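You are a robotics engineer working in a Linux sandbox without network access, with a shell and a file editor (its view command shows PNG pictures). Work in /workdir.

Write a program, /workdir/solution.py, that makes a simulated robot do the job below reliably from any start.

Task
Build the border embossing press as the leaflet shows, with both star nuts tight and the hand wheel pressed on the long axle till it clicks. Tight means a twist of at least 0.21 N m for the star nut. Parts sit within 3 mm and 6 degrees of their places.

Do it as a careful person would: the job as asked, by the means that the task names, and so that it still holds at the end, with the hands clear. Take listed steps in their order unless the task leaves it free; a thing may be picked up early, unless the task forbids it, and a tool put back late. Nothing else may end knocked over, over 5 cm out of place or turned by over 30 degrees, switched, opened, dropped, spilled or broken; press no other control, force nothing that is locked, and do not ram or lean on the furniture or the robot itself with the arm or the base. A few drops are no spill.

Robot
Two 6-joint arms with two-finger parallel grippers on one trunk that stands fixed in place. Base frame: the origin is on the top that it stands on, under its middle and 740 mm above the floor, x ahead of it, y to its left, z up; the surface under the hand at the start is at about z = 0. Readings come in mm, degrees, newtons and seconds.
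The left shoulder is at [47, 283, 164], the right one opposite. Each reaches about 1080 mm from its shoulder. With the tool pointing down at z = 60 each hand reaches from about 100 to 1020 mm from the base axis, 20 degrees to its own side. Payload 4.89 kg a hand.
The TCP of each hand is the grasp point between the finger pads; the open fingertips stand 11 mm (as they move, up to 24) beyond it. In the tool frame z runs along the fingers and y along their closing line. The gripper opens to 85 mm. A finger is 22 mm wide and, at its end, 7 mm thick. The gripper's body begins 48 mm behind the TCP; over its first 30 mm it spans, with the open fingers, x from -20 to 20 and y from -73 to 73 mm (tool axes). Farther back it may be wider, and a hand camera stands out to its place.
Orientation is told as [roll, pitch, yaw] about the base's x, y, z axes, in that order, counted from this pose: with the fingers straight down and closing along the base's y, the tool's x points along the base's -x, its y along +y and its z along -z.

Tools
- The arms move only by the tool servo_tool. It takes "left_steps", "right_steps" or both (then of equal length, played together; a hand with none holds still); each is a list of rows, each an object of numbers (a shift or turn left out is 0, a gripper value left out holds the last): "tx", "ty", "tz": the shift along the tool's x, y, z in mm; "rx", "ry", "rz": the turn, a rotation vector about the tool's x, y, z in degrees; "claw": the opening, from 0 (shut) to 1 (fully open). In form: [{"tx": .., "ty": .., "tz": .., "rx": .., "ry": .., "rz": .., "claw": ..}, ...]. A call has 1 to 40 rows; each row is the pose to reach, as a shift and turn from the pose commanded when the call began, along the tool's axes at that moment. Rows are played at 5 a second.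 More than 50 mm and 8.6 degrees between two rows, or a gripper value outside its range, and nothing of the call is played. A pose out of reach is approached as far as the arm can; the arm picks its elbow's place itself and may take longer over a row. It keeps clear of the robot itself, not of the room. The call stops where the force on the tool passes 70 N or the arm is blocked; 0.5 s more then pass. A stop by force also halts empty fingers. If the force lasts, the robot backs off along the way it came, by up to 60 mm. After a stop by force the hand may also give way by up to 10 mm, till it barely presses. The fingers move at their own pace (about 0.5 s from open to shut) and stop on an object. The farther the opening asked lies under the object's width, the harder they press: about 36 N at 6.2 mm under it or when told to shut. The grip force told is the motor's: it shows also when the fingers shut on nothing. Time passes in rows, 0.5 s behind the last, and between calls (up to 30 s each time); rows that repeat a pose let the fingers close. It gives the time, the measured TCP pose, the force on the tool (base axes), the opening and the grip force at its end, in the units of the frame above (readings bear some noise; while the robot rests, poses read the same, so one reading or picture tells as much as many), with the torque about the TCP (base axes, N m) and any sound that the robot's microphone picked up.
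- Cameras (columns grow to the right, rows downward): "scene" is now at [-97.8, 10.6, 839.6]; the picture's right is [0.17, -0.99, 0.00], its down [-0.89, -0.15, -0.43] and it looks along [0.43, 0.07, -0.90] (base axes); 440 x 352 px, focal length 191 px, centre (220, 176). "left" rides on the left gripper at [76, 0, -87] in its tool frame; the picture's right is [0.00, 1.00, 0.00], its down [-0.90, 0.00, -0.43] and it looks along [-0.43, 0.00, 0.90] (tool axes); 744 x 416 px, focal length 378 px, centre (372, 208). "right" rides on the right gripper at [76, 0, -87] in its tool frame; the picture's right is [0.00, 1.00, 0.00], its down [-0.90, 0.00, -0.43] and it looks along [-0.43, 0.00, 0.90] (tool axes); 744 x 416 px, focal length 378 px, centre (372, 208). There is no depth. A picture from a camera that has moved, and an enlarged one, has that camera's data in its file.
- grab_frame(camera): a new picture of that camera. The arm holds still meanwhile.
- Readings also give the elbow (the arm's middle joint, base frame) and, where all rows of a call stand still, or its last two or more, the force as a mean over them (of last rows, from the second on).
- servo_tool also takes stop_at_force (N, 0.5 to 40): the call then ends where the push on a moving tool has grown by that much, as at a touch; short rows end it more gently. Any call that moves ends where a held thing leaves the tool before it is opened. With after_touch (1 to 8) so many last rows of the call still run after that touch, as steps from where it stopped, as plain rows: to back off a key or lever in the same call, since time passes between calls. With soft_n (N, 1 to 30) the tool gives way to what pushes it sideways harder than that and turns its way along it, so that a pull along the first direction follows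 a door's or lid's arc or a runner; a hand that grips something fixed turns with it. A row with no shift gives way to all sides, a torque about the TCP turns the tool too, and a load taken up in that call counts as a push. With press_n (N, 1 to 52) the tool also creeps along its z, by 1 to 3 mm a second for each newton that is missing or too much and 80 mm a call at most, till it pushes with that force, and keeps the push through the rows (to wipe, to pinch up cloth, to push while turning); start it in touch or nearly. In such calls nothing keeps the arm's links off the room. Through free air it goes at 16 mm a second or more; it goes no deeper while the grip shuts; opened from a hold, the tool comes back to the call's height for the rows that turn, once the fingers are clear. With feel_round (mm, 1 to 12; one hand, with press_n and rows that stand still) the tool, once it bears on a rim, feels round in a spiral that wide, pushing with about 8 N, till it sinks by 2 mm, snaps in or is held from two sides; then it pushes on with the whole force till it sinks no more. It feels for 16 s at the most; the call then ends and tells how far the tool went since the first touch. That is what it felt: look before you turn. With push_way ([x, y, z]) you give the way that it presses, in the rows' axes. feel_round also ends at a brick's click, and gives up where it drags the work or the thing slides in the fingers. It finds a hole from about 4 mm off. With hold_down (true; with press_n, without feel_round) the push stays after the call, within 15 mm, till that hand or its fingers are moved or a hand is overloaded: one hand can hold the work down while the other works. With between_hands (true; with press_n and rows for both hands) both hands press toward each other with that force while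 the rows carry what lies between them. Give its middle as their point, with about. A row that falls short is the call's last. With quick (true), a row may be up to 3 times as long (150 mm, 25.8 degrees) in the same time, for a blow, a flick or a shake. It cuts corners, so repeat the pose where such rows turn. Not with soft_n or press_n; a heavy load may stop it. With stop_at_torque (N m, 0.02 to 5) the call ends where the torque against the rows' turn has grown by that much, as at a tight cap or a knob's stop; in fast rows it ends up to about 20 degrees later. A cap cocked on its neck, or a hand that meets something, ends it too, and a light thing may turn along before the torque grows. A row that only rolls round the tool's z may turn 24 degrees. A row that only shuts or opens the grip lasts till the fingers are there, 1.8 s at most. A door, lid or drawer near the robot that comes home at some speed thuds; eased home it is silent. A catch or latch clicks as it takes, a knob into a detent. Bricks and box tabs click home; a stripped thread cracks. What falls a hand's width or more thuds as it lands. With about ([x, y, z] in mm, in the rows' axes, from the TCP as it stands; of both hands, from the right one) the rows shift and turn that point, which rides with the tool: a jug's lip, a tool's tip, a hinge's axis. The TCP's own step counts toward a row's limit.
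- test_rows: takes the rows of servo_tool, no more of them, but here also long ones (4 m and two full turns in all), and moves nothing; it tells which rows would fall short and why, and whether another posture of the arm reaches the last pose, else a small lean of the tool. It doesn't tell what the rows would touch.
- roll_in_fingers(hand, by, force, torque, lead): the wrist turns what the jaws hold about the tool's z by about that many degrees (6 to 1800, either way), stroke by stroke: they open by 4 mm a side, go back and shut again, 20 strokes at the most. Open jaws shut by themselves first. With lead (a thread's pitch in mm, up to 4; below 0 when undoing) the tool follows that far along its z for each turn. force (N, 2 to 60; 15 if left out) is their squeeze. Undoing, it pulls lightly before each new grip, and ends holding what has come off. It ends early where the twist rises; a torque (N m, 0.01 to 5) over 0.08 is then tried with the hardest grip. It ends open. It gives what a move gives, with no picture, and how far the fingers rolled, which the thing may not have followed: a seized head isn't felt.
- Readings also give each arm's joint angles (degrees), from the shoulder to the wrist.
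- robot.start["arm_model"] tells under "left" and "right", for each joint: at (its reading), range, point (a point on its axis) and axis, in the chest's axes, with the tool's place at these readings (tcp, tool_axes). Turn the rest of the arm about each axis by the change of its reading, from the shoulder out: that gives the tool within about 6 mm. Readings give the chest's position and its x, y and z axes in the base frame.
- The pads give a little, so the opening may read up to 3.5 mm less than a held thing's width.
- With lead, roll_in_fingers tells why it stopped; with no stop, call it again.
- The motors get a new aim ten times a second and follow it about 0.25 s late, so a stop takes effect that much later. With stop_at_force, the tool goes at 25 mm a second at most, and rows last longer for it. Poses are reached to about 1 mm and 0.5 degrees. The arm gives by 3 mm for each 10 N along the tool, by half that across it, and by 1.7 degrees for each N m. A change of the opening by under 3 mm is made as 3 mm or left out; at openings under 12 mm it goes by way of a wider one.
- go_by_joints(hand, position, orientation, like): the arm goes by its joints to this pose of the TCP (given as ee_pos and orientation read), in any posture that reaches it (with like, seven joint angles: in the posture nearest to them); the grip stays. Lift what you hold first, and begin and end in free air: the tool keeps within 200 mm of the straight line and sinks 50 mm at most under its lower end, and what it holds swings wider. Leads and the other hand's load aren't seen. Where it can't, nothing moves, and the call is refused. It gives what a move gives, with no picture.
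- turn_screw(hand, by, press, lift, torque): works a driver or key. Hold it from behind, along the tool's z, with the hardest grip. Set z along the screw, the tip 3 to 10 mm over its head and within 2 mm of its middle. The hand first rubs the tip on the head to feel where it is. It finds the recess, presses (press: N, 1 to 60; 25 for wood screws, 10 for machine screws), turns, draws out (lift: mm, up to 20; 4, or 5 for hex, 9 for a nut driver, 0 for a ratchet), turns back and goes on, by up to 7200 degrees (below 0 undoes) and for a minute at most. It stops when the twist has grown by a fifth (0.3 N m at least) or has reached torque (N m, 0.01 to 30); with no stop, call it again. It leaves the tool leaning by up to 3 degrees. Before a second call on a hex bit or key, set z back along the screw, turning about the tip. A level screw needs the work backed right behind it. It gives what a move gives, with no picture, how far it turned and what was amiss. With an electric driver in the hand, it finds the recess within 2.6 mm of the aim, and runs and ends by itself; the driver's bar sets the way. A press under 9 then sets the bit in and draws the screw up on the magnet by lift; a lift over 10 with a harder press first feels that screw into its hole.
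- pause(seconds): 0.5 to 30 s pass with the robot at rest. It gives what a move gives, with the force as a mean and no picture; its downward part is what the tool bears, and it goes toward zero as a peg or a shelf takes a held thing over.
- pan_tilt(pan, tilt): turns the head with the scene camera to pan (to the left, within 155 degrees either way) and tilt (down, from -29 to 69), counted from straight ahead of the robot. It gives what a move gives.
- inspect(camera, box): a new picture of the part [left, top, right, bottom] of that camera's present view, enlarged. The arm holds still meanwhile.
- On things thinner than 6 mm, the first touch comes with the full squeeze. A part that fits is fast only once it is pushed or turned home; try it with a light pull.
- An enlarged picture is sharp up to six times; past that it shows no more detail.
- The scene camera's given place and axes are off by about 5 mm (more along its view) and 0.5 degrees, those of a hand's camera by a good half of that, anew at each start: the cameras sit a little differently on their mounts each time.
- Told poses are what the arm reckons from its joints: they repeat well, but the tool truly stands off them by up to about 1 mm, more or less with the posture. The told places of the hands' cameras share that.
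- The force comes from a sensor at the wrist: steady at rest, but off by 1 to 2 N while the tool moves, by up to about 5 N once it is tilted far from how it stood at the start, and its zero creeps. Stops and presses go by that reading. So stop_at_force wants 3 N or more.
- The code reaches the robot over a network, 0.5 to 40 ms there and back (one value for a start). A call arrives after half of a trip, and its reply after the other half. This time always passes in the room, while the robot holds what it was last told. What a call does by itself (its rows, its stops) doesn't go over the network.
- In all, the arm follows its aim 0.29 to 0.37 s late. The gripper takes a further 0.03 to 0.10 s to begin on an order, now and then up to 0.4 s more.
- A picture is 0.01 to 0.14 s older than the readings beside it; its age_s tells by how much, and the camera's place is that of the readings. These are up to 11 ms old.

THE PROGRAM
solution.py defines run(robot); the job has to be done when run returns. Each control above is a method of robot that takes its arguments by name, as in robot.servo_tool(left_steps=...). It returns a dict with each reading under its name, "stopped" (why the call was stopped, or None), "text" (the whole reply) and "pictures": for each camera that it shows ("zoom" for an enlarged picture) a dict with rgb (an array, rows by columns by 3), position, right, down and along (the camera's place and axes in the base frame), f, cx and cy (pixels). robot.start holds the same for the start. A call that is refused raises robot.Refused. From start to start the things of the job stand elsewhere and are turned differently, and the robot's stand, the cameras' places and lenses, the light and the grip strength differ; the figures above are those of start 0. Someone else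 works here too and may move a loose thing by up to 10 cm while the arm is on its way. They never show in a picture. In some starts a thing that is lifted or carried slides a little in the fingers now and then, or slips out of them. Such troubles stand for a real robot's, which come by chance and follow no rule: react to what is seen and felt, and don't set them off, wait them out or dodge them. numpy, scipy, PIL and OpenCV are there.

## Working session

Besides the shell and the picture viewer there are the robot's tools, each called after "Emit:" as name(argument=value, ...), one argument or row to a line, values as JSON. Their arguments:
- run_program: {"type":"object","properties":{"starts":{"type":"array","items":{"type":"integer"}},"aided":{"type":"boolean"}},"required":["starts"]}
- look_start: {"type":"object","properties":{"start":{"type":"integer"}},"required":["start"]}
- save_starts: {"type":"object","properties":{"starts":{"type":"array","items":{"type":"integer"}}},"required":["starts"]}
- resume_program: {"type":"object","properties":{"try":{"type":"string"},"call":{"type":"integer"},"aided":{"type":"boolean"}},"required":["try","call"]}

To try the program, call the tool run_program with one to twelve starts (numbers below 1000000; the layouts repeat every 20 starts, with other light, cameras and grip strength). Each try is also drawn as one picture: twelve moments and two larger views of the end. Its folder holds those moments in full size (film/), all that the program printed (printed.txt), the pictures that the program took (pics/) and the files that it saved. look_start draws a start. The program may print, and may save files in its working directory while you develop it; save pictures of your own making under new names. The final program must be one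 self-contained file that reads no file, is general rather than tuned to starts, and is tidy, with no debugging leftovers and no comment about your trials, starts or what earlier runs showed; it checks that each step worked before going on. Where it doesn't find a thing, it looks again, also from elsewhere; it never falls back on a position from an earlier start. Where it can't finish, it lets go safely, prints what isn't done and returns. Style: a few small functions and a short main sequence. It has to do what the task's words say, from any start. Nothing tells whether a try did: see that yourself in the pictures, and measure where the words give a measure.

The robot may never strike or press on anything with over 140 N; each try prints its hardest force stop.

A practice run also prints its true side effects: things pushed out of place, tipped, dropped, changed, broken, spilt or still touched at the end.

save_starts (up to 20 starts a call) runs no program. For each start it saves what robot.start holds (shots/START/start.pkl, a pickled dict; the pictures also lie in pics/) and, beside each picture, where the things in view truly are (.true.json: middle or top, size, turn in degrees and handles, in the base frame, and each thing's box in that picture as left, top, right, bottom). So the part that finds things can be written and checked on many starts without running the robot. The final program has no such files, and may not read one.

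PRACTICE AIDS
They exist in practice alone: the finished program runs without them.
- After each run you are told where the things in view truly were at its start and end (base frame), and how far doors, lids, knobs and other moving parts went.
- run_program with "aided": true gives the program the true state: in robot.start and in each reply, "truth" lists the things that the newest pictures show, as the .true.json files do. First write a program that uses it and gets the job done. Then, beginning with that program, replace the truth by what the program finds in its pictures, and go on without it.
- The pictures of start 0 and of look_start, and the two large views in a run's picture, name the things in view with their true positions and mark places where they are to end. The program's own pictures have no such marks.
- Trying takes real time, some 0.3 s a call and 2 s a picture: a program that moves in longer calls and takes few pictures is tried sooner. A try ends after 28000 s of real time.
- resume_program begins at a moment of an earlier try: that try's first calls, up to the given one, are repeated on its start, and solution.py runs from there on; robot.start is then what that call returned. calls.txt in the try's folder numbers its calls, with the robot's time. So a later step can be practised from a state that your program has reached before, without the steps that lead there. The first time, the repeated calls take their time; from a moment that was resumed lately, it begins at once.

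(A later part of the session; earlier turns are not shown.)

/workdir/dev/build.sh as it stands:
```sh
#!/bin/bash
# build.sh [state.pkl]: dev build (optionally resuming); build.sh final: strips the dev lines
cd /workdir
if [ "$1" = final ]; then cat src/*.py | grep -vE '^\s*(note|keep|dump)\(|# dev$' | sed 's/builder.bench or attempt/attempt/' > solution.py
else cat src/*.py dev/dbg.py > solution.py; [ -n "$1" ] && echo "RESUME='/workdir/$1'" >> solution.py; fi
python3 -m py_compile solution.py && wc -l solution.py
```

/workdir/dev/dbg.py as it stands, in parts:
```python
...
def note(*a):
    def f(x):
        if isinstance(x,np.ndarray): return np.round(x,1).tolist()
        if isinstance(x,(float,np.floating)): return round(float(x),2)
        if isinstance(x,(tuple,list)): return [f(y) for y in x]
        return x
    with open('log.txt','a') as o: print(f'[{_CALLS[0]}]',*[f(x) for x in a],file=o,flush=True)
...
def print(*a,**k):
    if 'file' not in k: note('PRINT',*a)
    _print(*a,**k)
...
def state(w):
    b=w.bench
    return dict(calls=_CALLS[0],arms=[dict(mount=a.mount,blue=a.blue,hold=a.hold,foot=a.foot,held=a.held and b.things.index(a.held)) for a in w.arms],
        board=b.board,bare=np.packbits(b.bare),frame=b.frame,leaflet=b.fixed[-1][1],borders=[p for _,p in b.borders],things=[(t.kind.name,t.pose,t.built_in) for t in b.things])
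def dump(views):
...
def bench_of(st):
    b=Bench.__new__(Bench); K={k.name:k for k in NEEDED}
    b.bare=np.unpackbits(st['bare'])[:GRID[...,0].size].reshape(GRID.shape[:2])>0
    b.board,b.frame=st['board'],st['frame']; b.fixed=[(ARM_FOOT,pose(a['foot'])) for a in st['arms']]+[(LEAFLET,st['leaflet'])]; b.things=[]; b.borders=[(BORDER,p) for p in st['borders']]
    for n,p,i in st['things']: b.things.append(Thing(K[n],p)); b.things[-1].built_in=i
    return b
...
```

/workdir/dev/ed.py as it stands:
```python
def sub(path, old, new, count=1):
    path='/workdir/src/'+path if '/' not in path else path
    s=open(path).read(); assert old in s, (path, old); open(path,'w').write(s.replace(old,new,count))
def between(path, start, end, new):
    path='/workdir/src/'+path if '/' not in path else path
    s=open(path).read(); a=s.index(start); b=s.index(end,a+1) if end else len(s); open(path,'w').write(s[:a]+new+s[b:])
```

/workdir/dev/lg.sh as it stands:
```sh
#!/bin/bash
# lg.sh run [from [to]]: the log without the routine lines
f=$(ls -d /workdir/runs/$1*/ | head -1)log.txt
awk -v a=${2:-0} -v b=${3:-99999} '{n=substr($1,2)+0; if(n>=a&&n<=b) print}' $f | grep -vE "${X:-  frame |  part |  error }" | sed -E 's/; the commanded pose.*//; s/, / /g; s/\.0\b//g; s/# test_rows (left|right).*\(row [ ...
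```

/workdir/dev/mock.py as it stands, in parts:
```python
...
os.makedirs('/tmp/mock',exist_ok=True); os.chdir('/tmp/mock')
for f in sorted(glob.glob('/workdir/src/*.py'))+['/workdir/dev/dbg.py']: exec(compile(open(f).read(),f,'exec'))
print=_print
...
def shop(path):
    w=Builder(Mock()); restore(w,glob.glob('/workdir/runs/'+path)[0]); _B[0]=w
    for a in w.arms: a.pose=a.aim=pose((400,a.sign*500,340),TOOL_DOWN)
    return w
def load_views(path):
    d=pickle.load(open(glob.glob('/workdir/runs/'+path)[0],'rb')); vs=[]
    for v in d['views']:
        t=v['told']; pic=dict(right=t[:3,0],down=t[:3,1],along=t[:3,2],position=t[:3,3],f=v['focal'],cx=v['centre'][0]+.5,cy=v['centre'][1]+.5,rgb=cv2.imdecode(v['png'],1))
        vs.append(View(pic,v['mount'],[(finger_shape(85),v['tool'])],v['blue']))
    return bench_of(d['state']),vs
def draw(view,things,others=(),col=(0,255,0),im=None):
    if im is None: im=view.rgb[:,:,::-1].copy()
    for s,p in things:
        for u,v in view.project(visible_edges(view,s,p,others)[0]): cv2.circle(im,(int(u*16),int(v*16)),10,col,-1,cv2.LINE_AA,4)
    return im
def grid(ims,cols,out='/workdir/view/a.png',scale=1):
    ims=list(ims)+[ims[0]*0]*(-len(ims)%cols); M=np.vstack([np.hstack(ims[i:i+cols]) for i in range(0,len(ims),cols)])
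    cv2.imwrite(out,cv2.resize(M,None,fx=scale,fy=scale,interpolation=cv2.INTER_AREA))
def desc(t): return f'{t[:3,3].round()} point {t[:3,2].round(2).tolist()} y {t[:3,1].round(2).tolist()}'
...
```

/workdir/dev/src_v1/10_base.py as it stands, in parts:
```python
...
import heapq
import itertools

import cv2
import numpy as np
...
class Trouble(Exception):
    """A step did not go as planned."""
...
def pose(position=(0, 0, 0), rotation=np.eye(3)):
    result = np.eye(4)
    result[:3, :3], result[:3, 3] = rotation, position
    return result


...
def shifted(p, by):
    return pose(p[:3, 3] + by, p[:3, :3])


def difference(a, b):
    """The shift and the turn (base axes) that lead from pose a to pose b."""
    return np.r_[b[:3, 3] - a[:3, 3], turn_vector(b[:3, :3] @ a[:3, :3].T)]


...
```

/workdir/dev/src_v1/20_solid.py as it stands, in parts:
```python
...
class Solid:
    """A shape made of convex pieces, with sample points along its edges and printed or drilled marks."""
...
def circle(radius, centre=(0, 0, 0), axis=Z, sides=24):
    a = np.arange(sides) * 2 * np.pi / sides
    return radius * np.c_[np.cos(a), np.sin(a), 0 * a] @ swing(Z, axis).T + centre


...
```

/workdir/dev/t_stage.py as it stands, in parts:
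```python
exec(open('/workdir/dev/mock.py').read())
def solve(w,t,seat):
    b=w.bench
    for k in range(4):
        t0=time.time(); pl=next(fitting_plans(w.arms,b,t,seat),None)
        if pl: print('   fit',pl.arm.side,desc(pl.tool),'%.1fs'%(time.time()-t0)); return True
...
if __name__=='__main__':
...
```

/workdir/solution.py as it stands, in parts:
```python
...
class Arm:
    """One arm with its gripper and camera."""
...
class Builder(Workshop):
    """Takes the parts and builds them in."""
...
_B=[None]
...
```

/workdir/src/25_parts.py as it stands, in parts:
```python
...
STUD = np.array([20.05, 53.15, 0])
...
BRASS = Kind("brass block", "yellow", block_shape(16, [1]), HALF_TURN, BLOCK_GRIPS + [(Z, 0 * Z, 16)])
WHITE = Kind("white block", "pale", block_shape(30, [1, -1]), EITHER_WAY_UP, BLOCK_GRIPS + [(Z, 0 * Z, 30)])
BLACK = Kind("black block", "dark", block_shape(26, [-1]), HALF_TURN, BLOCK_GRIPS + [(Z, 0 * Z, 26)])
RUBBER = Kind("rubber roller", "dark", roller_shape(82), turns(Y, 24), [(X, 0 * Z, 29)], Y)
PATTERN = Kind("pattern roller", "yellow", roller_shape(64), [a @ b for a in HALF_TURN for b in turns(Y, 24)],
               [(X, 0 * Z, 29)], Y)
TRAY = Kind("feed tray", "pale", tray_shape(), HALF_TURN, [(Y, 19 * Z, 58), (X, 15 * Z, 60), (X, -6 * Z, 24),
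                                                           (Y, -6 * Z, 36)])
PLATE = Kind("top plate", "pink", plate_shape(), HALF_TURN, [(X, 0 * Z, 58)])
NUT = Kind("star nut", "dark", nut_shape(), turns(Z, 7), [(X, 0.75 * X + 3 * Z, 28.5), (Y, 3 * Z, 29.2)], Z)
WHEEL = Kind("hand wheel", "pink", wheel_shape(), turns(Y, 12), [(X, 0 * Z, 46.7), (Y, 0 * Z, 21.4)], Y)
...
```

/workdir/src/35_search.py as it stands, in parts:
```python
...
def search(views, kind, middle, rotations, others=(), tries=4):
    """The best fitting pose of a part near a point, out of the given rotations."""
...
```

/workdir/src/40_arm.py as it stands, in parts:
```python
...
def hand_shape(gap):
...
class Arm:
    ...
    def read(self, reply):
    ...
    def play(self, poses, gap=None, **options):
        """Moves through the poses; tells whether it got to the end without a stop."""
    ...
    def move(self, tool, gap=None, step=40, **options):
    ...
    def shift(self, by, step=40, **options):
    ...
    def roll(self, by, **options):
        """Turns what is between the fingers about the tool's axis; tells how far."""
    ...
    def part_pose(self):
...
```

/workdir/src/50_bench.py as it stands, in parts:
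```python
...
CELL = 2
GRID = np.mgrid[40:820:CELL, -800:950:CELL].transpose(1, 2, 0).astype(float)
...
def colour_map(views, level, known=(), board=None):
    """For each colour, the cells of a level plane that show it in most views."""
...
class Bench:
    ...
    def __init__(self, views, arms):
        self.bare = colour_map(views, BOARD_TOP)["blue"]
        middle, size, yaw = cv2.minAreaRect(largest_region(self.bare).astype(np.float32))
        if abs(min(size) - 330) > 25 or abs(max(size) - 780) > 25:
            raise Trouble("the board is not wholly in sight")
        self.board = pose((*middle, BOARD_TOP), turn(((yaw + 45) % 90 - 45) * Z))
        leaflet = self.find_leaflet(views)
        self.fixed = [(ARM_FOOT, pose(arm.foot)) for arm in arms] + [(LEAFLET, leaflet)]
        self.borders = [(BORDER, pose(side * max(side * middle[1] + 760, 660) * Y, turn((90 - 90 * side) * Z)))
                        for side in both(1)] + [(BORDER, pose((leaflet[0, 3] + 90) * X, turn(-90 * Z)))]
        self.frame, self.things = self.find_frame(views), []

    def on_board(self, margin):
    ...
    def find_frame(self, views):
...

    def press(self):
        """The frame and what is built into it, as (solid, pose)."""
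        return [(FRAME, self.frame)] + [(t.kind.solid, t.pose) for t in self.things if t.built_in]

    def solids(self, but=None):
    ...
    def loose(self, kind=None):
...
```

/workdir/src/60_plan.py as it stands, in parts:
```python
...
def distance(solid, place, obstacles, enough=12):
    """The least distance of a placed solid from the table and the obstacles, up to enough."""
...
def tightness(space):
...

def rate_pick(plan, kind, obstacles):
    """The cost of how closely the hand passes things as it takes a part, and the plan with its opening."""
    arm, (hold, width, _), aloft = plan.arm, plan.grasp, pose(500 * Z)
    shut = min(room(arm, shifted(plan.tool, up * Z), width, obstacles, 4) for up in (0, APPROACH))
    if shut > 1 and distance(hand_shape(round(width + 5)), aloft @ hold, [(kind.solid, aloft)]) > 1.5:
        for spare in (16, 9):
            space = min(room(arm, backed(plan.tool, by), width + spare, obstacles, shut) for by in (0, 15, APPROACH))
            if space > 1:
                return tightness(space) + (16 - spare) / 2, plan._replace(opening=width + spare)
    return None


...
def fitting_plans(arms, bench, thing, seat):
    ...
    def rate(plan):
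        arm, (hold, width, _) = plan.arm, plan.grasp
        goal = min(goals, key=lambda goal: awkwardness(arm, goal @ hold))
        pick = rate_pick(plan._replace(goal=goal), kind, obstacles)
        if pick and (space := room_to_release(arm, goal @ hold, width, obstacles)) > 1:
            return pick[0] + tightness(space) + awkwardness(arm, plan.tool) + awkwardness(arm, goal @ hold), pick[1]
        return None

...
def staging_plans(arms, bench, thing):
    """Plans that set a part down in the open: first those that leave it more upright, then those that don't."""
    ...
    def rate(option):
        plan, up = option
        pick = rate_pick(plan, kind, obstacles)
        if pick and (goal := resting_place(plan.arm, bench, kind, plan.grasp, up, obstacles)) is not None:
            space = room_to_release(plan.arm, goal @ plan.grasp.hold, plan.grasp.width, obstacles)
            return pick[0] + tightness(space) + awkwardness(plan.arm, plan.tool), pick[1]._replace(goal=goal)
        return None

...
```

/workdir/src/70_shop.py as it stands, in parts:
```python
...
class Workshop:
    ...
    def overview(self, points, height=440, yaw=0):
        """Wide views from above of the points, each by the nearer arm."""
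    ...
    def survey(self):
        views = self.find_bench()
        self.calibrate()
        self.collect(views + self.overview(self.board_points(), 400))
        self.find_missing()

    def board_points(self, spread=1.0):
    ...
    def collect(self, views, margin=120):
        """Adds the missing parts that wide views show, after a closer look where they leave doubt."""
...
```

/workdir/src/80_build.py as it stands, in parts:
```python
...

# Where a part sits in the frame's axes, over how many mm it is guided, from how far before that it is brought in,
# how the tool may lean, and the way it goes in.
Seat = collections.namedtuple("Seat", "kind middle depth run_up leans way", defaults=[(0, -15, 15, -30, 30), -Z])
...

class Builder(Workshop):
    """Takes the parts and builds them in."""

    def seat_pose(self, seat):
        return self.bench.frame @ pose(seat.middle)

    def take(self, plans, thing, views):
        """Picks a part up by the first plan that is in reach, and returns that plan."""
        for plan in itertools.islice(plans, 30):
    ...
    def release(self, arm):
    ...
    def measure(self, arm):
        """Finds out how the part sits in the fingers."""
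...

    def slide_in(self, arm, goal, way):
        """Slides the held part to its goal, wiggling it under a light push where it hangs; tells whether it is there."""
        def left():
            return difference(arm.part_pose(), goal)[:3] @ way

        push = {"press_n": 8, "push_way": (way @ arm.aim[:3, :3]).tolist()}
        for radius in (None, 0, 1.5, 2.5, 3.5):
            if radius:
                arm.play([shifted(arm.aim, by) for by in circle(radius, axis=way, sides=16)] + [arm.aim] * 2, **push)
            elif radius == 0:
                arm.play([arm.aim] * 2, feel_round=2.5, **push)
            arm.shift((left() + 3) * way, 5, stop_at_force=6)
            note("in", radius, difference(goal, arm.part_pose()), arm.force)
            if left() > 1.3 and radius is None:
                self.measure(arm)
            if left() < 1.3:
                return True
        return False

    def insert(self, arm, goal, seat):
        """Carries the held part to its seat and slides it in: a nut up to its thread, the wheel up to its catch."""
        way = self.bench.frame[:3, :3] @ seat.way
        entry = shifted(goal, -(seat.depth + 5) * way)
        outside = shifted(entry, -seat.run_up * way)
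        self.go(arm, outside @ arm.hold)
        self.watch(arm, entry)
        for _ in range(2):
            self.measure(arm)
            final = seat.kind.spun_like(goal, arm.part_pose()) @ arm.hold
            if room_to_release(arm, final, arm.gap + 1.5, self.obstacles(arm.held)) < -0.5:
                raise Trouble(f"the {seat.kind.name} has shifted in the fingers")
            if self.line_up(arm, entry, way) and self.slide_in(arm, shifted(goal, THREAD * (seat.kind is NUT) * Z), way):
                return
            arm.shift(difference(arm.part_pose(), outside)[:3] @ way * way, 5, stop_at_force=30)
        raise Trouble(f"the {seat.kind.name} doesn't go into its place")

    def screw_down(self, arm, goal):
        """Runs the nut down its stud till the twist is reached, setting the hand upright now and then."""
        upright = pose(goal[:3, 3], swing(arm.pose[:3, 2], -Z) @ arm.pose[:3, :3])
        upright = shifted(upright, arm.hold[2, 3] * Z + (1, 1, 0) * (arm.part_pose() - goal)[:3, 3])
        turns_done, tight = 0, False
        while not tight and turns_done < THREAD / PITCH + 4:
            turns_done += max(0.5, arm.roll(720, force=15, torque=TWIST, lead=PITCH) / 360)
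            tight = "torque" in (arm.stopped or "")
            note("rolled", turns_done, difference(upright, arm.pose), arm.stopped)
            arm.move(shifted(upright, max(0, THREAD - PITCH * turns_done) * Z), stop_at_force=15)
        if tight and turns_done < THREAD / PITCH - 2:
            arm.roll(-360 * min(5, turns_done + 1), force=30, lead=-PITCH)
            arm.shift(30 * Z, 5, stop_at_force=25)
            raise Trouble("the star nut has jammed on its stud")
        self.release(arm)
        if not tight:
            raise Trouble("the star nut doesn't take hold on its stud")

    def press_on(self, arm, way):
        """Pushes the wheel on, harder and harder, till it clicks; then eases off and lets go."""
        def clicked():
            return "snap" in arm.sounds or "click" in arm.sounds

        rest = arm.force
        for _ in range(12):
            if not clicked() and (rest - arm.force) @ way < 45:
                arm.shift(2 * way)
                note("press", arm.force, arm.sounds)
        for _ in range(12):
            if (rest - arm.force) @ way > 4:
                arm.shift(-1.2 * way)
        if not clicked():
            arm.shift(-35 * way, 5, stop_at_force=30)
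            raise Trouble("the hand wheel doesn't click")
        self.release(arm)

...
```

View /workdir/view/a.png

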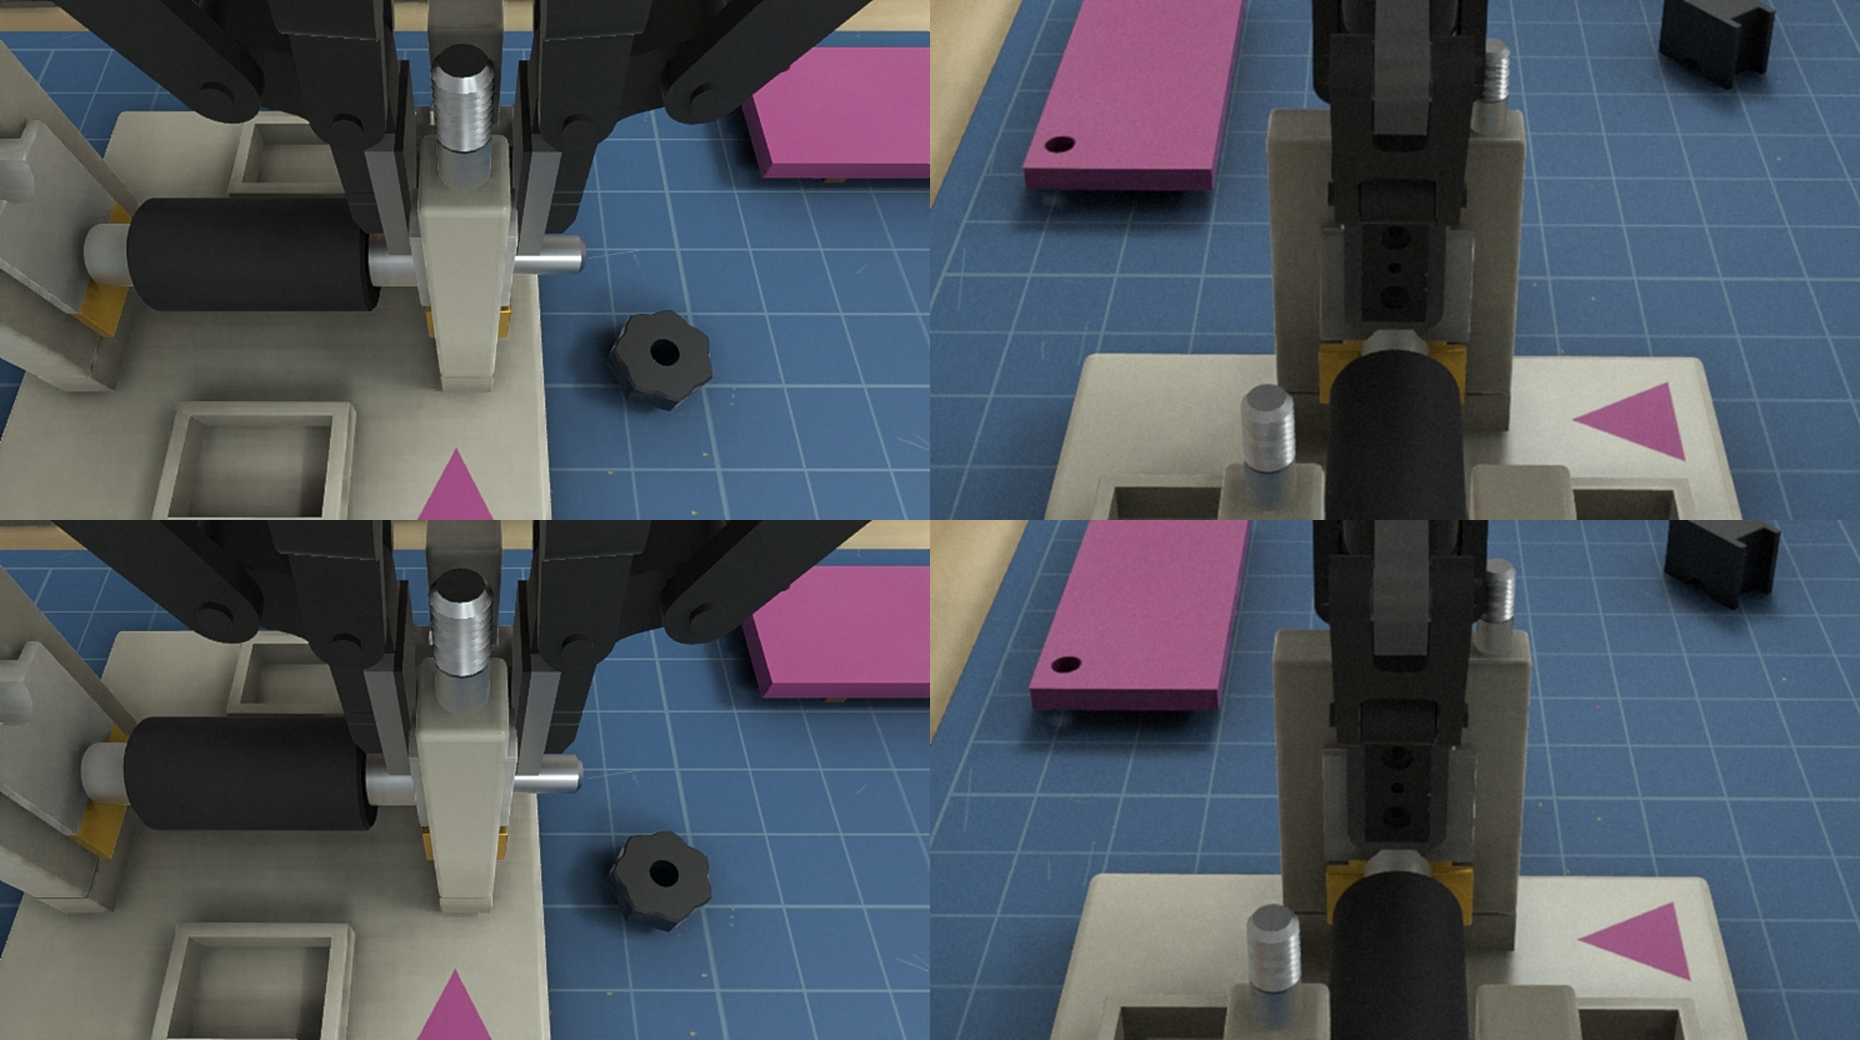

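```bash
cd /workdir && cat > dev/hangs.py <<'E'
import re,glob,sys
names='brassL brassR rubber whiteL whiteR pattern blackL blackR trayF trayN plate nutL nutR wheel'.split()
rows=[]
for f in sorted(sum((glob.glob(f'/workdir/runs/{p}*/log.txt') for p in sys.argv[1:]),[])):
    k=0; L=open(f).read().split('\n')
    for i,l in enumerate(L):
        if 'SAVED' in l: k=int(l.split()[2])
        m=re.search(r'\] in None (\[.*?\]) (\[.*?\])',l)
        if m:
            e=eval(m[1]); d=-e[1] if k==13 else e[2]
            if d>1.3:
                nxt=[]
                for q in L[i+1:]:
                    if 'in None' in q or 'SAVED' in q or 'PRINT' in q: break
                    if '] in ' in q: nxt.append(q)
                rows.append((k,f.split('/')[3],l.split()[0],e,len(nxt)))
for k,f,c,e,n in sorted(rows): print(names[k],f,c,*e,'retries',n)
E
python3 dev/hangs.py 024 025
```

```text
brassR 024_start25 [123] 0.5 -0.4 69.1 0.3 0.1 0.3 retries 1
rubber 024_start25 [162] -0.4 -1.0 4.3 -0.2 -0.1 -0.3 retries 1
rubber 025_start30 [172] -0.1 -0.6 4.1 -0.1 0.0 0.1 retries 1
rubber 025_start37 [175] 0.5 -0.4 3.9 -0.4 -0.1 -0.1 retries 1
whiteL 025_start32 [214] 0.8 -0.0 52.2 0.1 -0.1 0.1 retries 1
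whiteR 024_start25 [233] 0.5 -0.1 53.6 -0.1 0.2 -0.2 retries 1
whiteR 024_start27 [259] 0.5 0.0 4.0 0.3 0.0 -0.1 retries 2
whiteR 024_start35 [278] 0.3 0.2 3.8 0.2 0.2 -0.0 retries 4
whiteR 025_start29 [267] 0.1 0.6 3.5 0.2 0.3 -0.2 retries 1
whiteR 025_start30 [253] 0.6 -0.0 3.2 0.0 0.0 0.2 retries 1
whiteR 025_start36 [240] -0.7 0.8 3.6 -0.1 -0.1 -0.0 retries 4
whiteR 025_start36 [261] 0.6 0.6 4.0 0.0 0.0 0.1 retries 4
whiteR 025_start36 [309] 0.5 1.2 3.8 -0.1 0.3 0.2 retries 1
whiteR 025_start37 [265] 0.0 0.3 3.0 0.2 -0.1 -0.1 retries 1
pattern 024_start27 [299] -0.2 -0.8 3.5 -0.1 -0.0 -0.0 retries 1
pattern 025_start29 [306] 0.6 -0.4 3.7 -0.2 0.2 0.3 retries 1
blackL 025_start30 [365] 0.0 0.2 3.3 -0.4 0.0 0.1 retries 1
blackR 024_start27 [374] 0.4 0.3 3.5 0.1 -0.1 -0.3 retries 1
blackR 025_start29 [378] 0.5 0.3 4.0 -0.1 0.1 -0.2 retries 1
blackR 025_start31 [365] 0.0 0.7 3.5 -0.0 -0.0 0.1 retries 1
trayF 025_start34 [409] -0.2 0.8 7.9 -0.1 -0.1 -0.2 retries 1
trayN 025_start29 [454] 0.1 0.6 7.7 0.0 0.3 0.2 retries 1
trayN 025_start36 [490] 0.3 0.0 7.4 -0.0 0.2 0.2 retries 1
trayN 025_start37 [507] 0.3 -0.2 6.6 -0.0 -0.0 0.1 retries 1
plate 025_start28 [463] 0.7 0.0 7.0 0.0 0.1 -0.1 retries 1
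plate 025_start42 [492] -0.6 0.1 7.7 -0.1 0.0 -0.2 retries 1
wheel 024_start23 [592] 0.2 -1.5 -0.3 0.2 -0.7 -0.2 retries 1
wheel 024_start35 [692] -0.4 -1.5 -0.8 -0.1 -0.3 0.1 retries 0
wheel 025_start29 [610] -0.0 -1.4 -0.6 0.3 0.5 0.0 retries 0
wheel 025_start30 [639] 0.4 -1.8 -0.7 -0.4 3.3 0.2 retries 1
wheel 025_start31 [620] 0.5 -1.6 -0.4 -0.2 -0.8 -0.0 retries 0
wheel 025_start33 [666] 0.5 -1.5 -0.2 -0.1 0.8 -0.2 retries 0
wheel 025_start42 [618] 0.2 -1.9 -0.7 0.2 3.3 -0.1 retries 1
```

```bash
cd /workdir && python3 - <<'E'
import cv2,numpy as np,glob
ims=[]
for r in ('025_start38','025_start34','025_start36','025_start31','025_start29','025_start37','024_start27','025_start42','024_start35'):
    im=cv2.imread(sorted(glob.glob(f'runs/{r}/pics/*_left.png'))[1])[::-1,::-1][:330,20:520].copy()
    cv2.putText(im,r,(5,20),0,0.7,(0,0,255),2); ims.append(im)
cv2.imwrite('view/a.png',np.vstack([np.hstack(ims[i:i+3]) for i in (0,3,6)]))
E
n=$(grep "PRINT Hitch: the feed" runs/025_start38/log.txt | head -1 | sed -E 's/\[([0-9]+)\].*/\1/'); dev/lg.sh 025_start38 $((n-18)) $((n+50)) | cut -c1-150
```

```text
[433] examined feed tray 2 0.85 [0.5 0.1 -0.1]
[436] hover left 58 [-3 0 24.2] [-35 21 112] 74 [0.2 -0.3 0.2 -0.3 0.2 0] [0.89 346.57]
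[438] down [-0.9 0 -0.3 -0.2 0.2 0.2] [-0.3 -1.8 0.5] None
[440] shut 58.1 [-0.3 -2.1 0]
[443]   # servo_tool heard: thud / stopped in row 17 (left hand): the held thing left the tool
[443] PRINT Hitch: the feed tray has slipped out of the fingers.
[444] missing ['feed tray']
[453] found feed tray 0.74 [444.8 166 34.4] [72 12 16]
[459] examined feed tray 2 0.84 [0.5 0.1 -1.6]
[462] hover left 60 [0 20.8 20.6] [-1 -1 -71] 76 [-0.2 0.3 0.2 0.2 -0 0] [0.89 256.5]
[464] down [0.2 0.2 0.4 -0.1 -0.1 0.1] [-0.6 0 1] None
[466] shut 60 [-0.9 0.2 3.9]
[470] set down [0.3 -0.2 2.1 -0.2 0 -0.2] [0.1 0 1.7]
[478] examined feed tray 2 0.82 [0.1 0.4 -2.8]
[481] hover left 60 [0 -3.9 18.9] [-7 28 29] 76 [-0.1 -0.5 0.2 0 -0.2 -0.2] [0.8 378.88]
[483] down [0.4 0 -0.8 0.1 -0.1 -0.1] [-0.7 0.3 -0.7] None
[485] shut 60 [-1.7 -0.4 -0.3]
[489] set down [-0.5 0 1.2 -0.2 0.2 -0] [1.3 -1.6 2.4]
```

View /workdir/view/a.png

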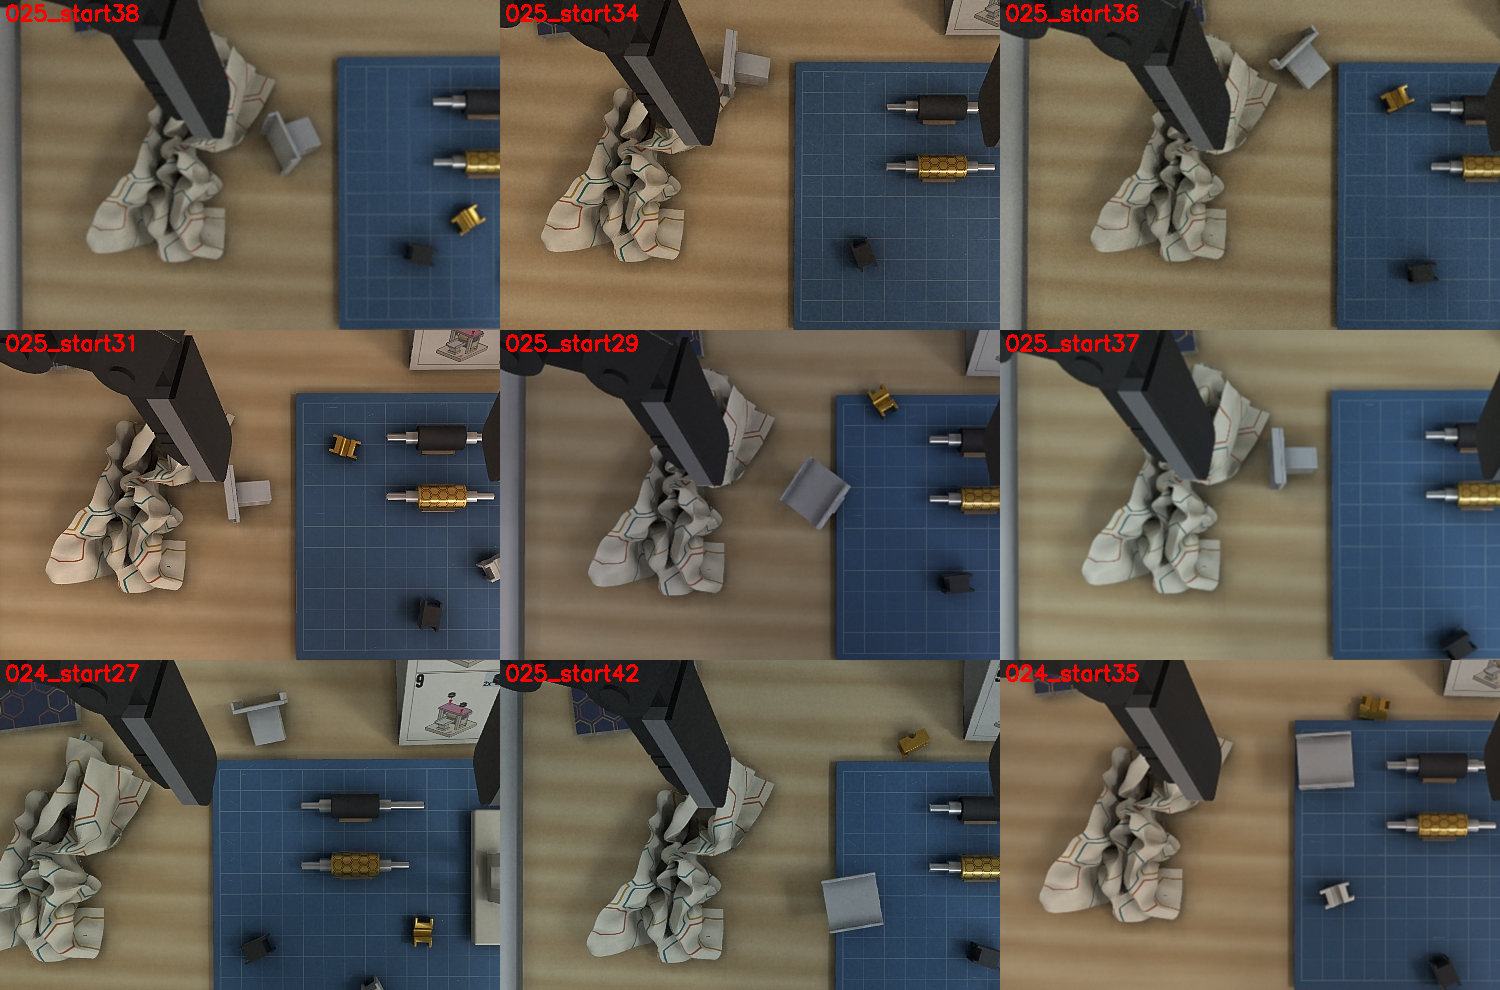

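```bash
cd /workdir && python3 - <<'E'
exec(open('dev/ed.py').read())
between('80_build.py',"# Where a part sits","class Builder",'''class Seat(NamedTuple):
    """A part's place in the press and how it gets there, in the frame's axes."""
    kind: Kind
    middle: np.ndarray
    depth: float                             # over how many mm it is guided
    run_up: float                            # from how far before that it is brought in
    leans: tuple = (0, -15, 15, -30, 30)     # how the tool may lean
    way: np.ndarray = -Z                     # the way it goes in
    short: float = 0                         # how far before its place it has to be screwed or pressed
    drift: np.ndarray = 0 * Z                # the side of its guides that it should keep to


PITCH, THREAD = 1.25, 7.8      # of the studs, and how far a nut is screwed down
SNUG, TIGHT = 0.35, 0.45       # N m on the nuts
SIDES = [(side * (STUD[1] + 0.3) * Y, side * Y) for side in (1, -1)]
SEATS = [*(Seat(BRASS, side + 38 * Z, 72, 20) for side, _ in SIDES),
         Seat(RUBBER, 45.4 * Z + 0.3 * Y, 8, 82, (0,)),
         *(Seat(WHITE, side + 61 * Z, 56, 20, drift=outward) for side, outward in SIDES),
         Seat(PATTERN, 75.6 * Z + 0.3 * Y, 8, 52, (0,)),
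         *(Seat(BLACK, side + 89 * Z, 26, 20, drift=outward) for side, outward in SIDES),
         *(Seat(TRAY, x * X + 42.9 * Z, 9.5, 12) for x in (50.2, -50.2)),
         Seat(PLATE, 106.5 * Z, 20, 12, (0,)),
         *(Seat(NUT, stud + 118.5 * Z, 12, 12, (0,), short=THREAD) for stud in (STUD, -STUD)),
         Seat(WHEEL, 45.4 * Z - 77 * Y, 16, 12, (30, 45, 60), way=Y, short=1.3)]


''')
sub('10_base.py',"import itertools\n","import itertools\nfrom typing import NamedTuple\n")
between('80_build.py',"    def slide_in(","    def insert(",'''    def slide_in(self, arm, goal, way, drift):
        """Slides the held part to its goal, feeling for the way where it hangs; tells whether it is there."""
        def left():
            return difference(arm.part_pose(), goal)[:3] @ way

        def sinks(aside=0):
            arm.shift((left() + 3) * way + aside, 5, stop_at_force=6)
            note("in", aside, difference(goal, arm.part_pose()), arm.force)
            return left() < 1.3

        if sinks(drift):
            return True
        self.measure(arm)
        push = {"press_n": 8, "push_way": (way @ arm.aim[:3, :3]).tolist()}
        if left() >= 1.3:
            arm.play([arm.aim] * 2, feel_round=2.5, **push)
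        if sinks():
            return True
        for aside in sorted(circle(1.8, axis=way, sides=4), key=lambda aside: -aside @ drift):
            middle = shifted(arm.aim, difference(arm.part_pose(), goal)[:3] - left() * way)
            arm.play([shifted(middle, -aside)] * 2, **push)
            arm.play([shifted(middle, by - 3 * way) for by in (-aside, aside)])
            if sinks():
                return True
        return False

''')
sub('80_build.py',"""        way = self.bench.frame[:3, :3] @ seat.way
        entry""","""        way, drift = (self.bench.frame[:3, :3] @ vector for vector in (seat.way, seat.drift))
        entry""")
sub('80_build.py',"self.slide_in(arm, shifted(goal, THREAD * (seat.kind is NUT) * Z), way):","self.slide_in(arm, shifted(goal, -seat.short * way), way, drift):")
between('80_build.py',"        turns_done, tight = 0, False","    def press_on(",'''        turns_done, snug = 0, False
        while not snug and turns_done < THREAD / PITCH + 4:
            turns_done += max(0.5, arm.roll(720, force=15, torque=SNUG, lead=PITCH) / 360)
            snug = "torque" in (arm.stopped or "")
            note("rolled", turns_done, difference(upright, arm.pose), arm.stopped)
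            arm.move(shifted(upright, max(0, THREAD - PITCH * turns_done) * Z), stop_at_force=15)
        if snug and turns_done < THREAD / PITCH - 2:
            arm.roll(-360 * min(5, turns_done + 1), force=30, lead=-PITCH)
            arm.shift(30 * Z, 5, stop_at_force=25)
            raise Trouble("the star nut has jammed on its stud")
        for _ in range(3 if snug else 0):
            arm.roll(40, force=15, torque=TIGHT, lead=PITCH)
            arm.move(upright, stop_at_force=15)
        self.release(arm)
        if not snug:
            raise Trouble("the star nut doesn't take hold on its stud")

''')
sub('50_bench.py',"        self.frame, self.things = self.find_frame(views), []","        self.frame, self.things, self.clutter = self.find_frame(views), [], []")
sub('50_bench.py',"    def press(self):",'''    def find_clutter(self, views):
        """Notes the larger things that lie beside the board, such as a cloth, as mounds."""
        mask = colour_map(views, 10, self.solids() + self.fixed, self.board)["neutral"]
        mask &= self.on_board((60, 320)) & ~self.on_board(5)
        mask = cv2.morphologyEx(mask.astype(np.uint8), cv2.MORPH_CLOSE, np.ones((5, 5), np.uint8))
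        count, labels = cv2.connectedComponents(cv2.morphologyEx(mask, cv2.MORPH_OPEN, np.ones((7, 7), np.uint8)))
        for region in (GRID[labels == label] for label in range(1, count)):
            if len(region) * CELL ** 2 > 6000:
                middle, rim = region.mean(axis=0), region[ConvexHull(region).vertices]
                mound = [(*share * (point - middle), z) for point in rim for share, z in ((1, 0), (1, 20), (0.7, 50))]
                self.clutter.append((Solid([mound], step=8), pose((*middle, 0))))

    def press(self):''')
sub('70_shop.py','''        self.collect(views + self.overview(self.board_points(), 400))
''','''        views += self.overview(self.board_points(), 400)
        self.collect(views)
        self.bench.find_clutter(views)
''')
sub('60_plan.py','def rate_pick(plan, kind, obstacles):','def rate_pick(plan, kind, obstacles, clutter):')
sub('60_plan.py','''                return tightness(space) + (16 - spare) / 2, plan''','''                brushing = max(0, 5 - distance(hand_shape(round(width + spare)), shifted(plan.tool, 5 * Z), clutter, 5))
                return tightness(space) + (16 - spare) / 2 + 2 * brushing, plan''')
sub('60_plan.py','rate_pick(plan._replace(goal=goal), kind, obstacles)','rate_pick(plan._replace(goal=goal), kind, obstacles, bench.clutter)')
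sub('60_plan.py','pick = rate_pick(plan, kind, obstacles)','pick = rate_pick(plan, kind, obstacles, bench.clutter)')
sub('/workdir/dev/dbg.py',"borders=[p for _,p in b.borders],","borders=[p for _,p in b.borders],clutter=[(s.corners,p) for s,p in b.clutter],")
sub('/workdir/dev/dbg.py',"b.things=[]; b.borders","b.things=[]; b.clutter=[(Solid([c],step=8),p) for c,p in st.get('clutter',[])]; b.borders")
E
cat > dev/t_clut.py <<'E'
exec(open('/workdir/dev/mock.py').read())
exec(open('/workdir/dev/t_stage.py').read().split('\n',1)[1].split('if __name__')[0])
ims=[]
for r in ('025_start38','025_start34','025_start37','025_start31'):
    f=sorted(glob.glob(f'/workdir/runs/{r}/views_*.pkl'),key=lambda f:int(f.split('_')[-1][:-4]))[0]
    _,vs=load_views(f[14:]); w=shop(r+'/state_1.pkl'); b=w.bench
    b.find_clutter(vs); print(r,[(p[:2,3].round(),(s.bounds[1]-s.bounds[0]).round()) for s,p in b.clutter])
    ims.append(draw(vs[0],b.clutter)[::-1,::-1])
    t=max(b.loose(TRAY),key=lambda t:t.pose[1,3]); print(t.pose[:3,3],t.pose[:3,2])
    pl=next(staging_plans(w.arms,b,t)); print(desc(pl.tool),pl.goal[:3,2],distance(hand_shape(round(pl.opening)),pl.tool,b.clutter,50))
    c=b.clutter; b.clutter=[]; pl=next(staging_plans(w.arms,b,t)); print(desc(pl.tool),pl.goal[:3,2],distance(hand_shape(round(pl.opening)),pl.tool,c,50))
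grid(ims,2)
E
OMP_NUM_THREADS=1 python3 dev/t_clut.py
```

```text
025_start38 [(array([420., 626.]), array([268., 220.,  50.]))]
[446.5 492.   20.8] [-0.4  0.8  0.4]
[439. 508.  42.] point [0.15, -0.3, -0.94] y [-0.9, -0.44, -0.0] [ 0. -0.  1.] 2.1995058884531886
[438. 509.  35.] point [0.15, -0.3, -0.94] y [-0.9, -0.44, -0.0] [-0.  0.  1.] -3.0127743768908033
025_start34 [(array([422., 682.]), array([272., 202.,  50.]))]
[534.  545.5  25.1] [0.1 1.  0.3]
[536. 562.  34.] point [-0.05, -0.47, -0.88] y [-1.0, 0.09, 0.0] [-0.  0.  1.] 17.101805003854516
[536. 562.  34.] point [-0.05, -0.47, -0.88] y [-1.0, 0.09, 0.0] [-0.  0.  1.] 17.101805003854516
025_start37 [(array([387., 642.]), array([210., 184.,  50.]))]
[461.1 485.4  23.4] [-0.1  1.   0.3]
[460. 502.  32.] point [0.03, -0.48, -0.88] y [-1.0, -0.05, -0.01] [-0.  0.  1.] 15.016142457290243
[460. 502.  32.] point [0.03, -0.48, -0.88] y [-1.0, -0.05, -0.01] [-0.  0.  1.] 15.016142457290243
025_start31 [(array([423., 680.]), array([272., 222.,  50.]))]
[421.9 545.1  25.2] [-0.1  0.9  0.3]
[420. 562.  34.] point [0.06, -0.47, -0.88] y [-0.99, -0.13, -0.0] [-0.  0.  1.] 8.315943900265362
[420. 562.  34.] point [0.06, -0.47, -0.88] y [-0.99, -0.13, -0.0] [-0.  0.  1.] 8.315943900265362
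```

View /workdir/view/a.png

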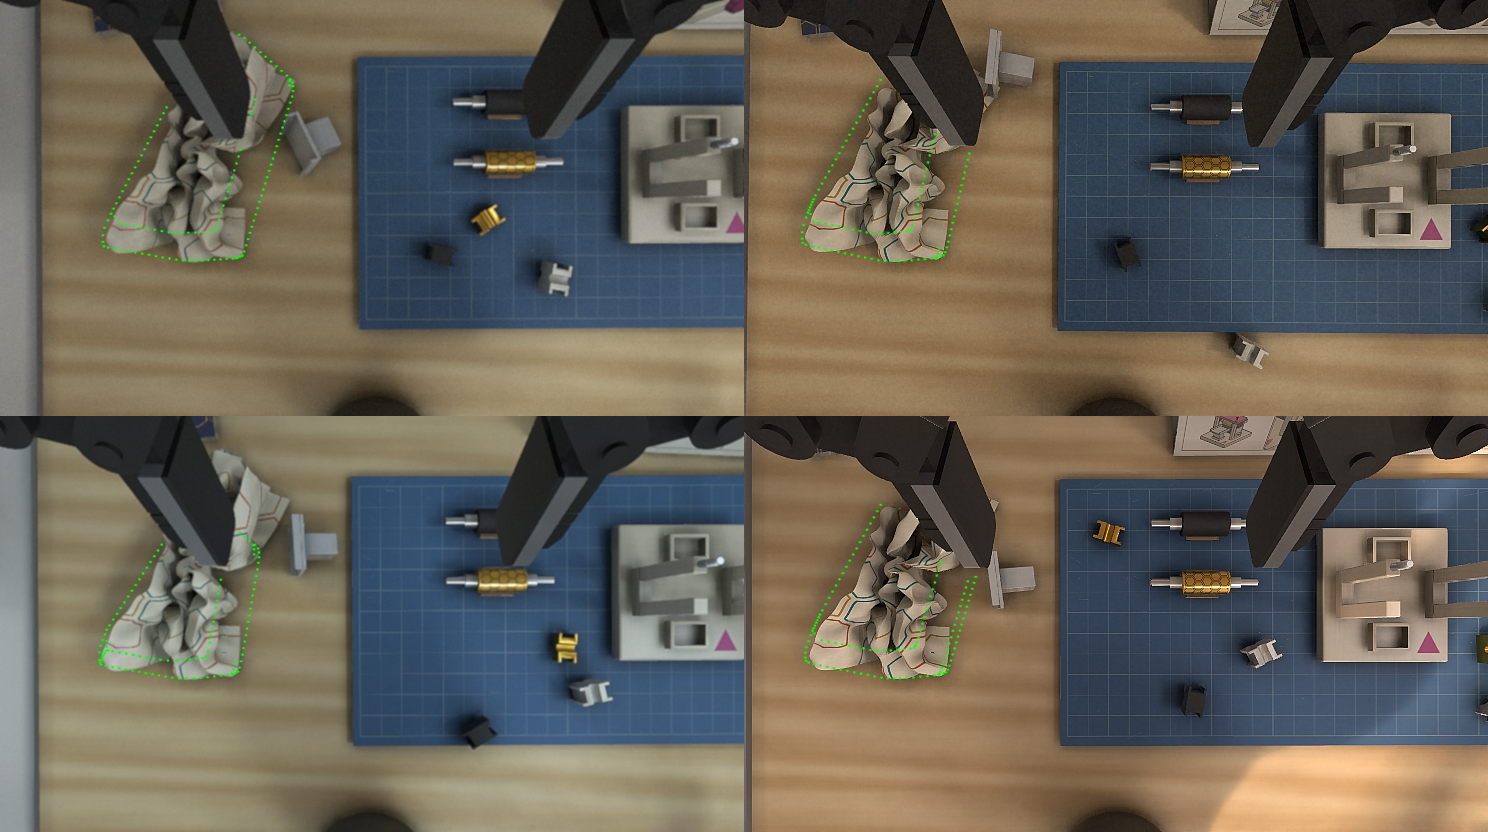

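```bash
cd /workdir && cat > dev/x_drop.py <<'E'
import random
_rng=random.Random(time.time()); _play=Arm.play; _close=Builder.close_on; _install=Builder.install
_D=dict(left=None,done=set(),seat=None)
DROP_P={BRASS:.15,WHITE:.15,BLACK:.15,TRAY:.15,RUBBER:.5,PATTERN:.5,PLATE:.5,NUT:.4,WHEEL:.7}
def install(self,seat):
    _D['seat']=seat; _install(self,seat)
def close_on(self,plan,thing,tool):
    _D['left']=None
    if id(_D['seat']) not in _D['done']:
        _D['done'].add(id(_D['seat']))
        if _rng.random()<DROP_P[thing.kind]: _D['left']=_rng.randint(5,34)
    _close(self,plan,thing,tool)
def play(self,poses,gap=None,**o):
    if self.held and _D['left'] is not None and gap is None and 'press_n' not in o:
        if o.get('stop_at_force')==6 or o.get('stop_at_force')==4: _D['left']=None
        elif len(poses)>_D['left']:
            k=_D['left']; _D['left']=None; poses=poses[:k+2]; rows=self.rows(poses)
            for r in rows[self.side+'_steps'][k:]: r['claw']=(self.gap+8)/85
            reply=self.robot.servo_tool(**rows,**o); self.aim=poses[-1]; self.read(reply)
            note('DROP',self.held.kind.name,self.part_pose()[:3,3]-_B[0].bench.frame[:3,3])
            return _play(self,[self.aim],0)
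        else: _D['left']-=len(poses)
    return _play(self,poses,gap,**o)
Arm.play=play; Builder.close_on=close_on; Builder.install=install
E
dev/build.sh && cat dev/x_drop.py >> solution.py
```

```text
1823 solution.py
```

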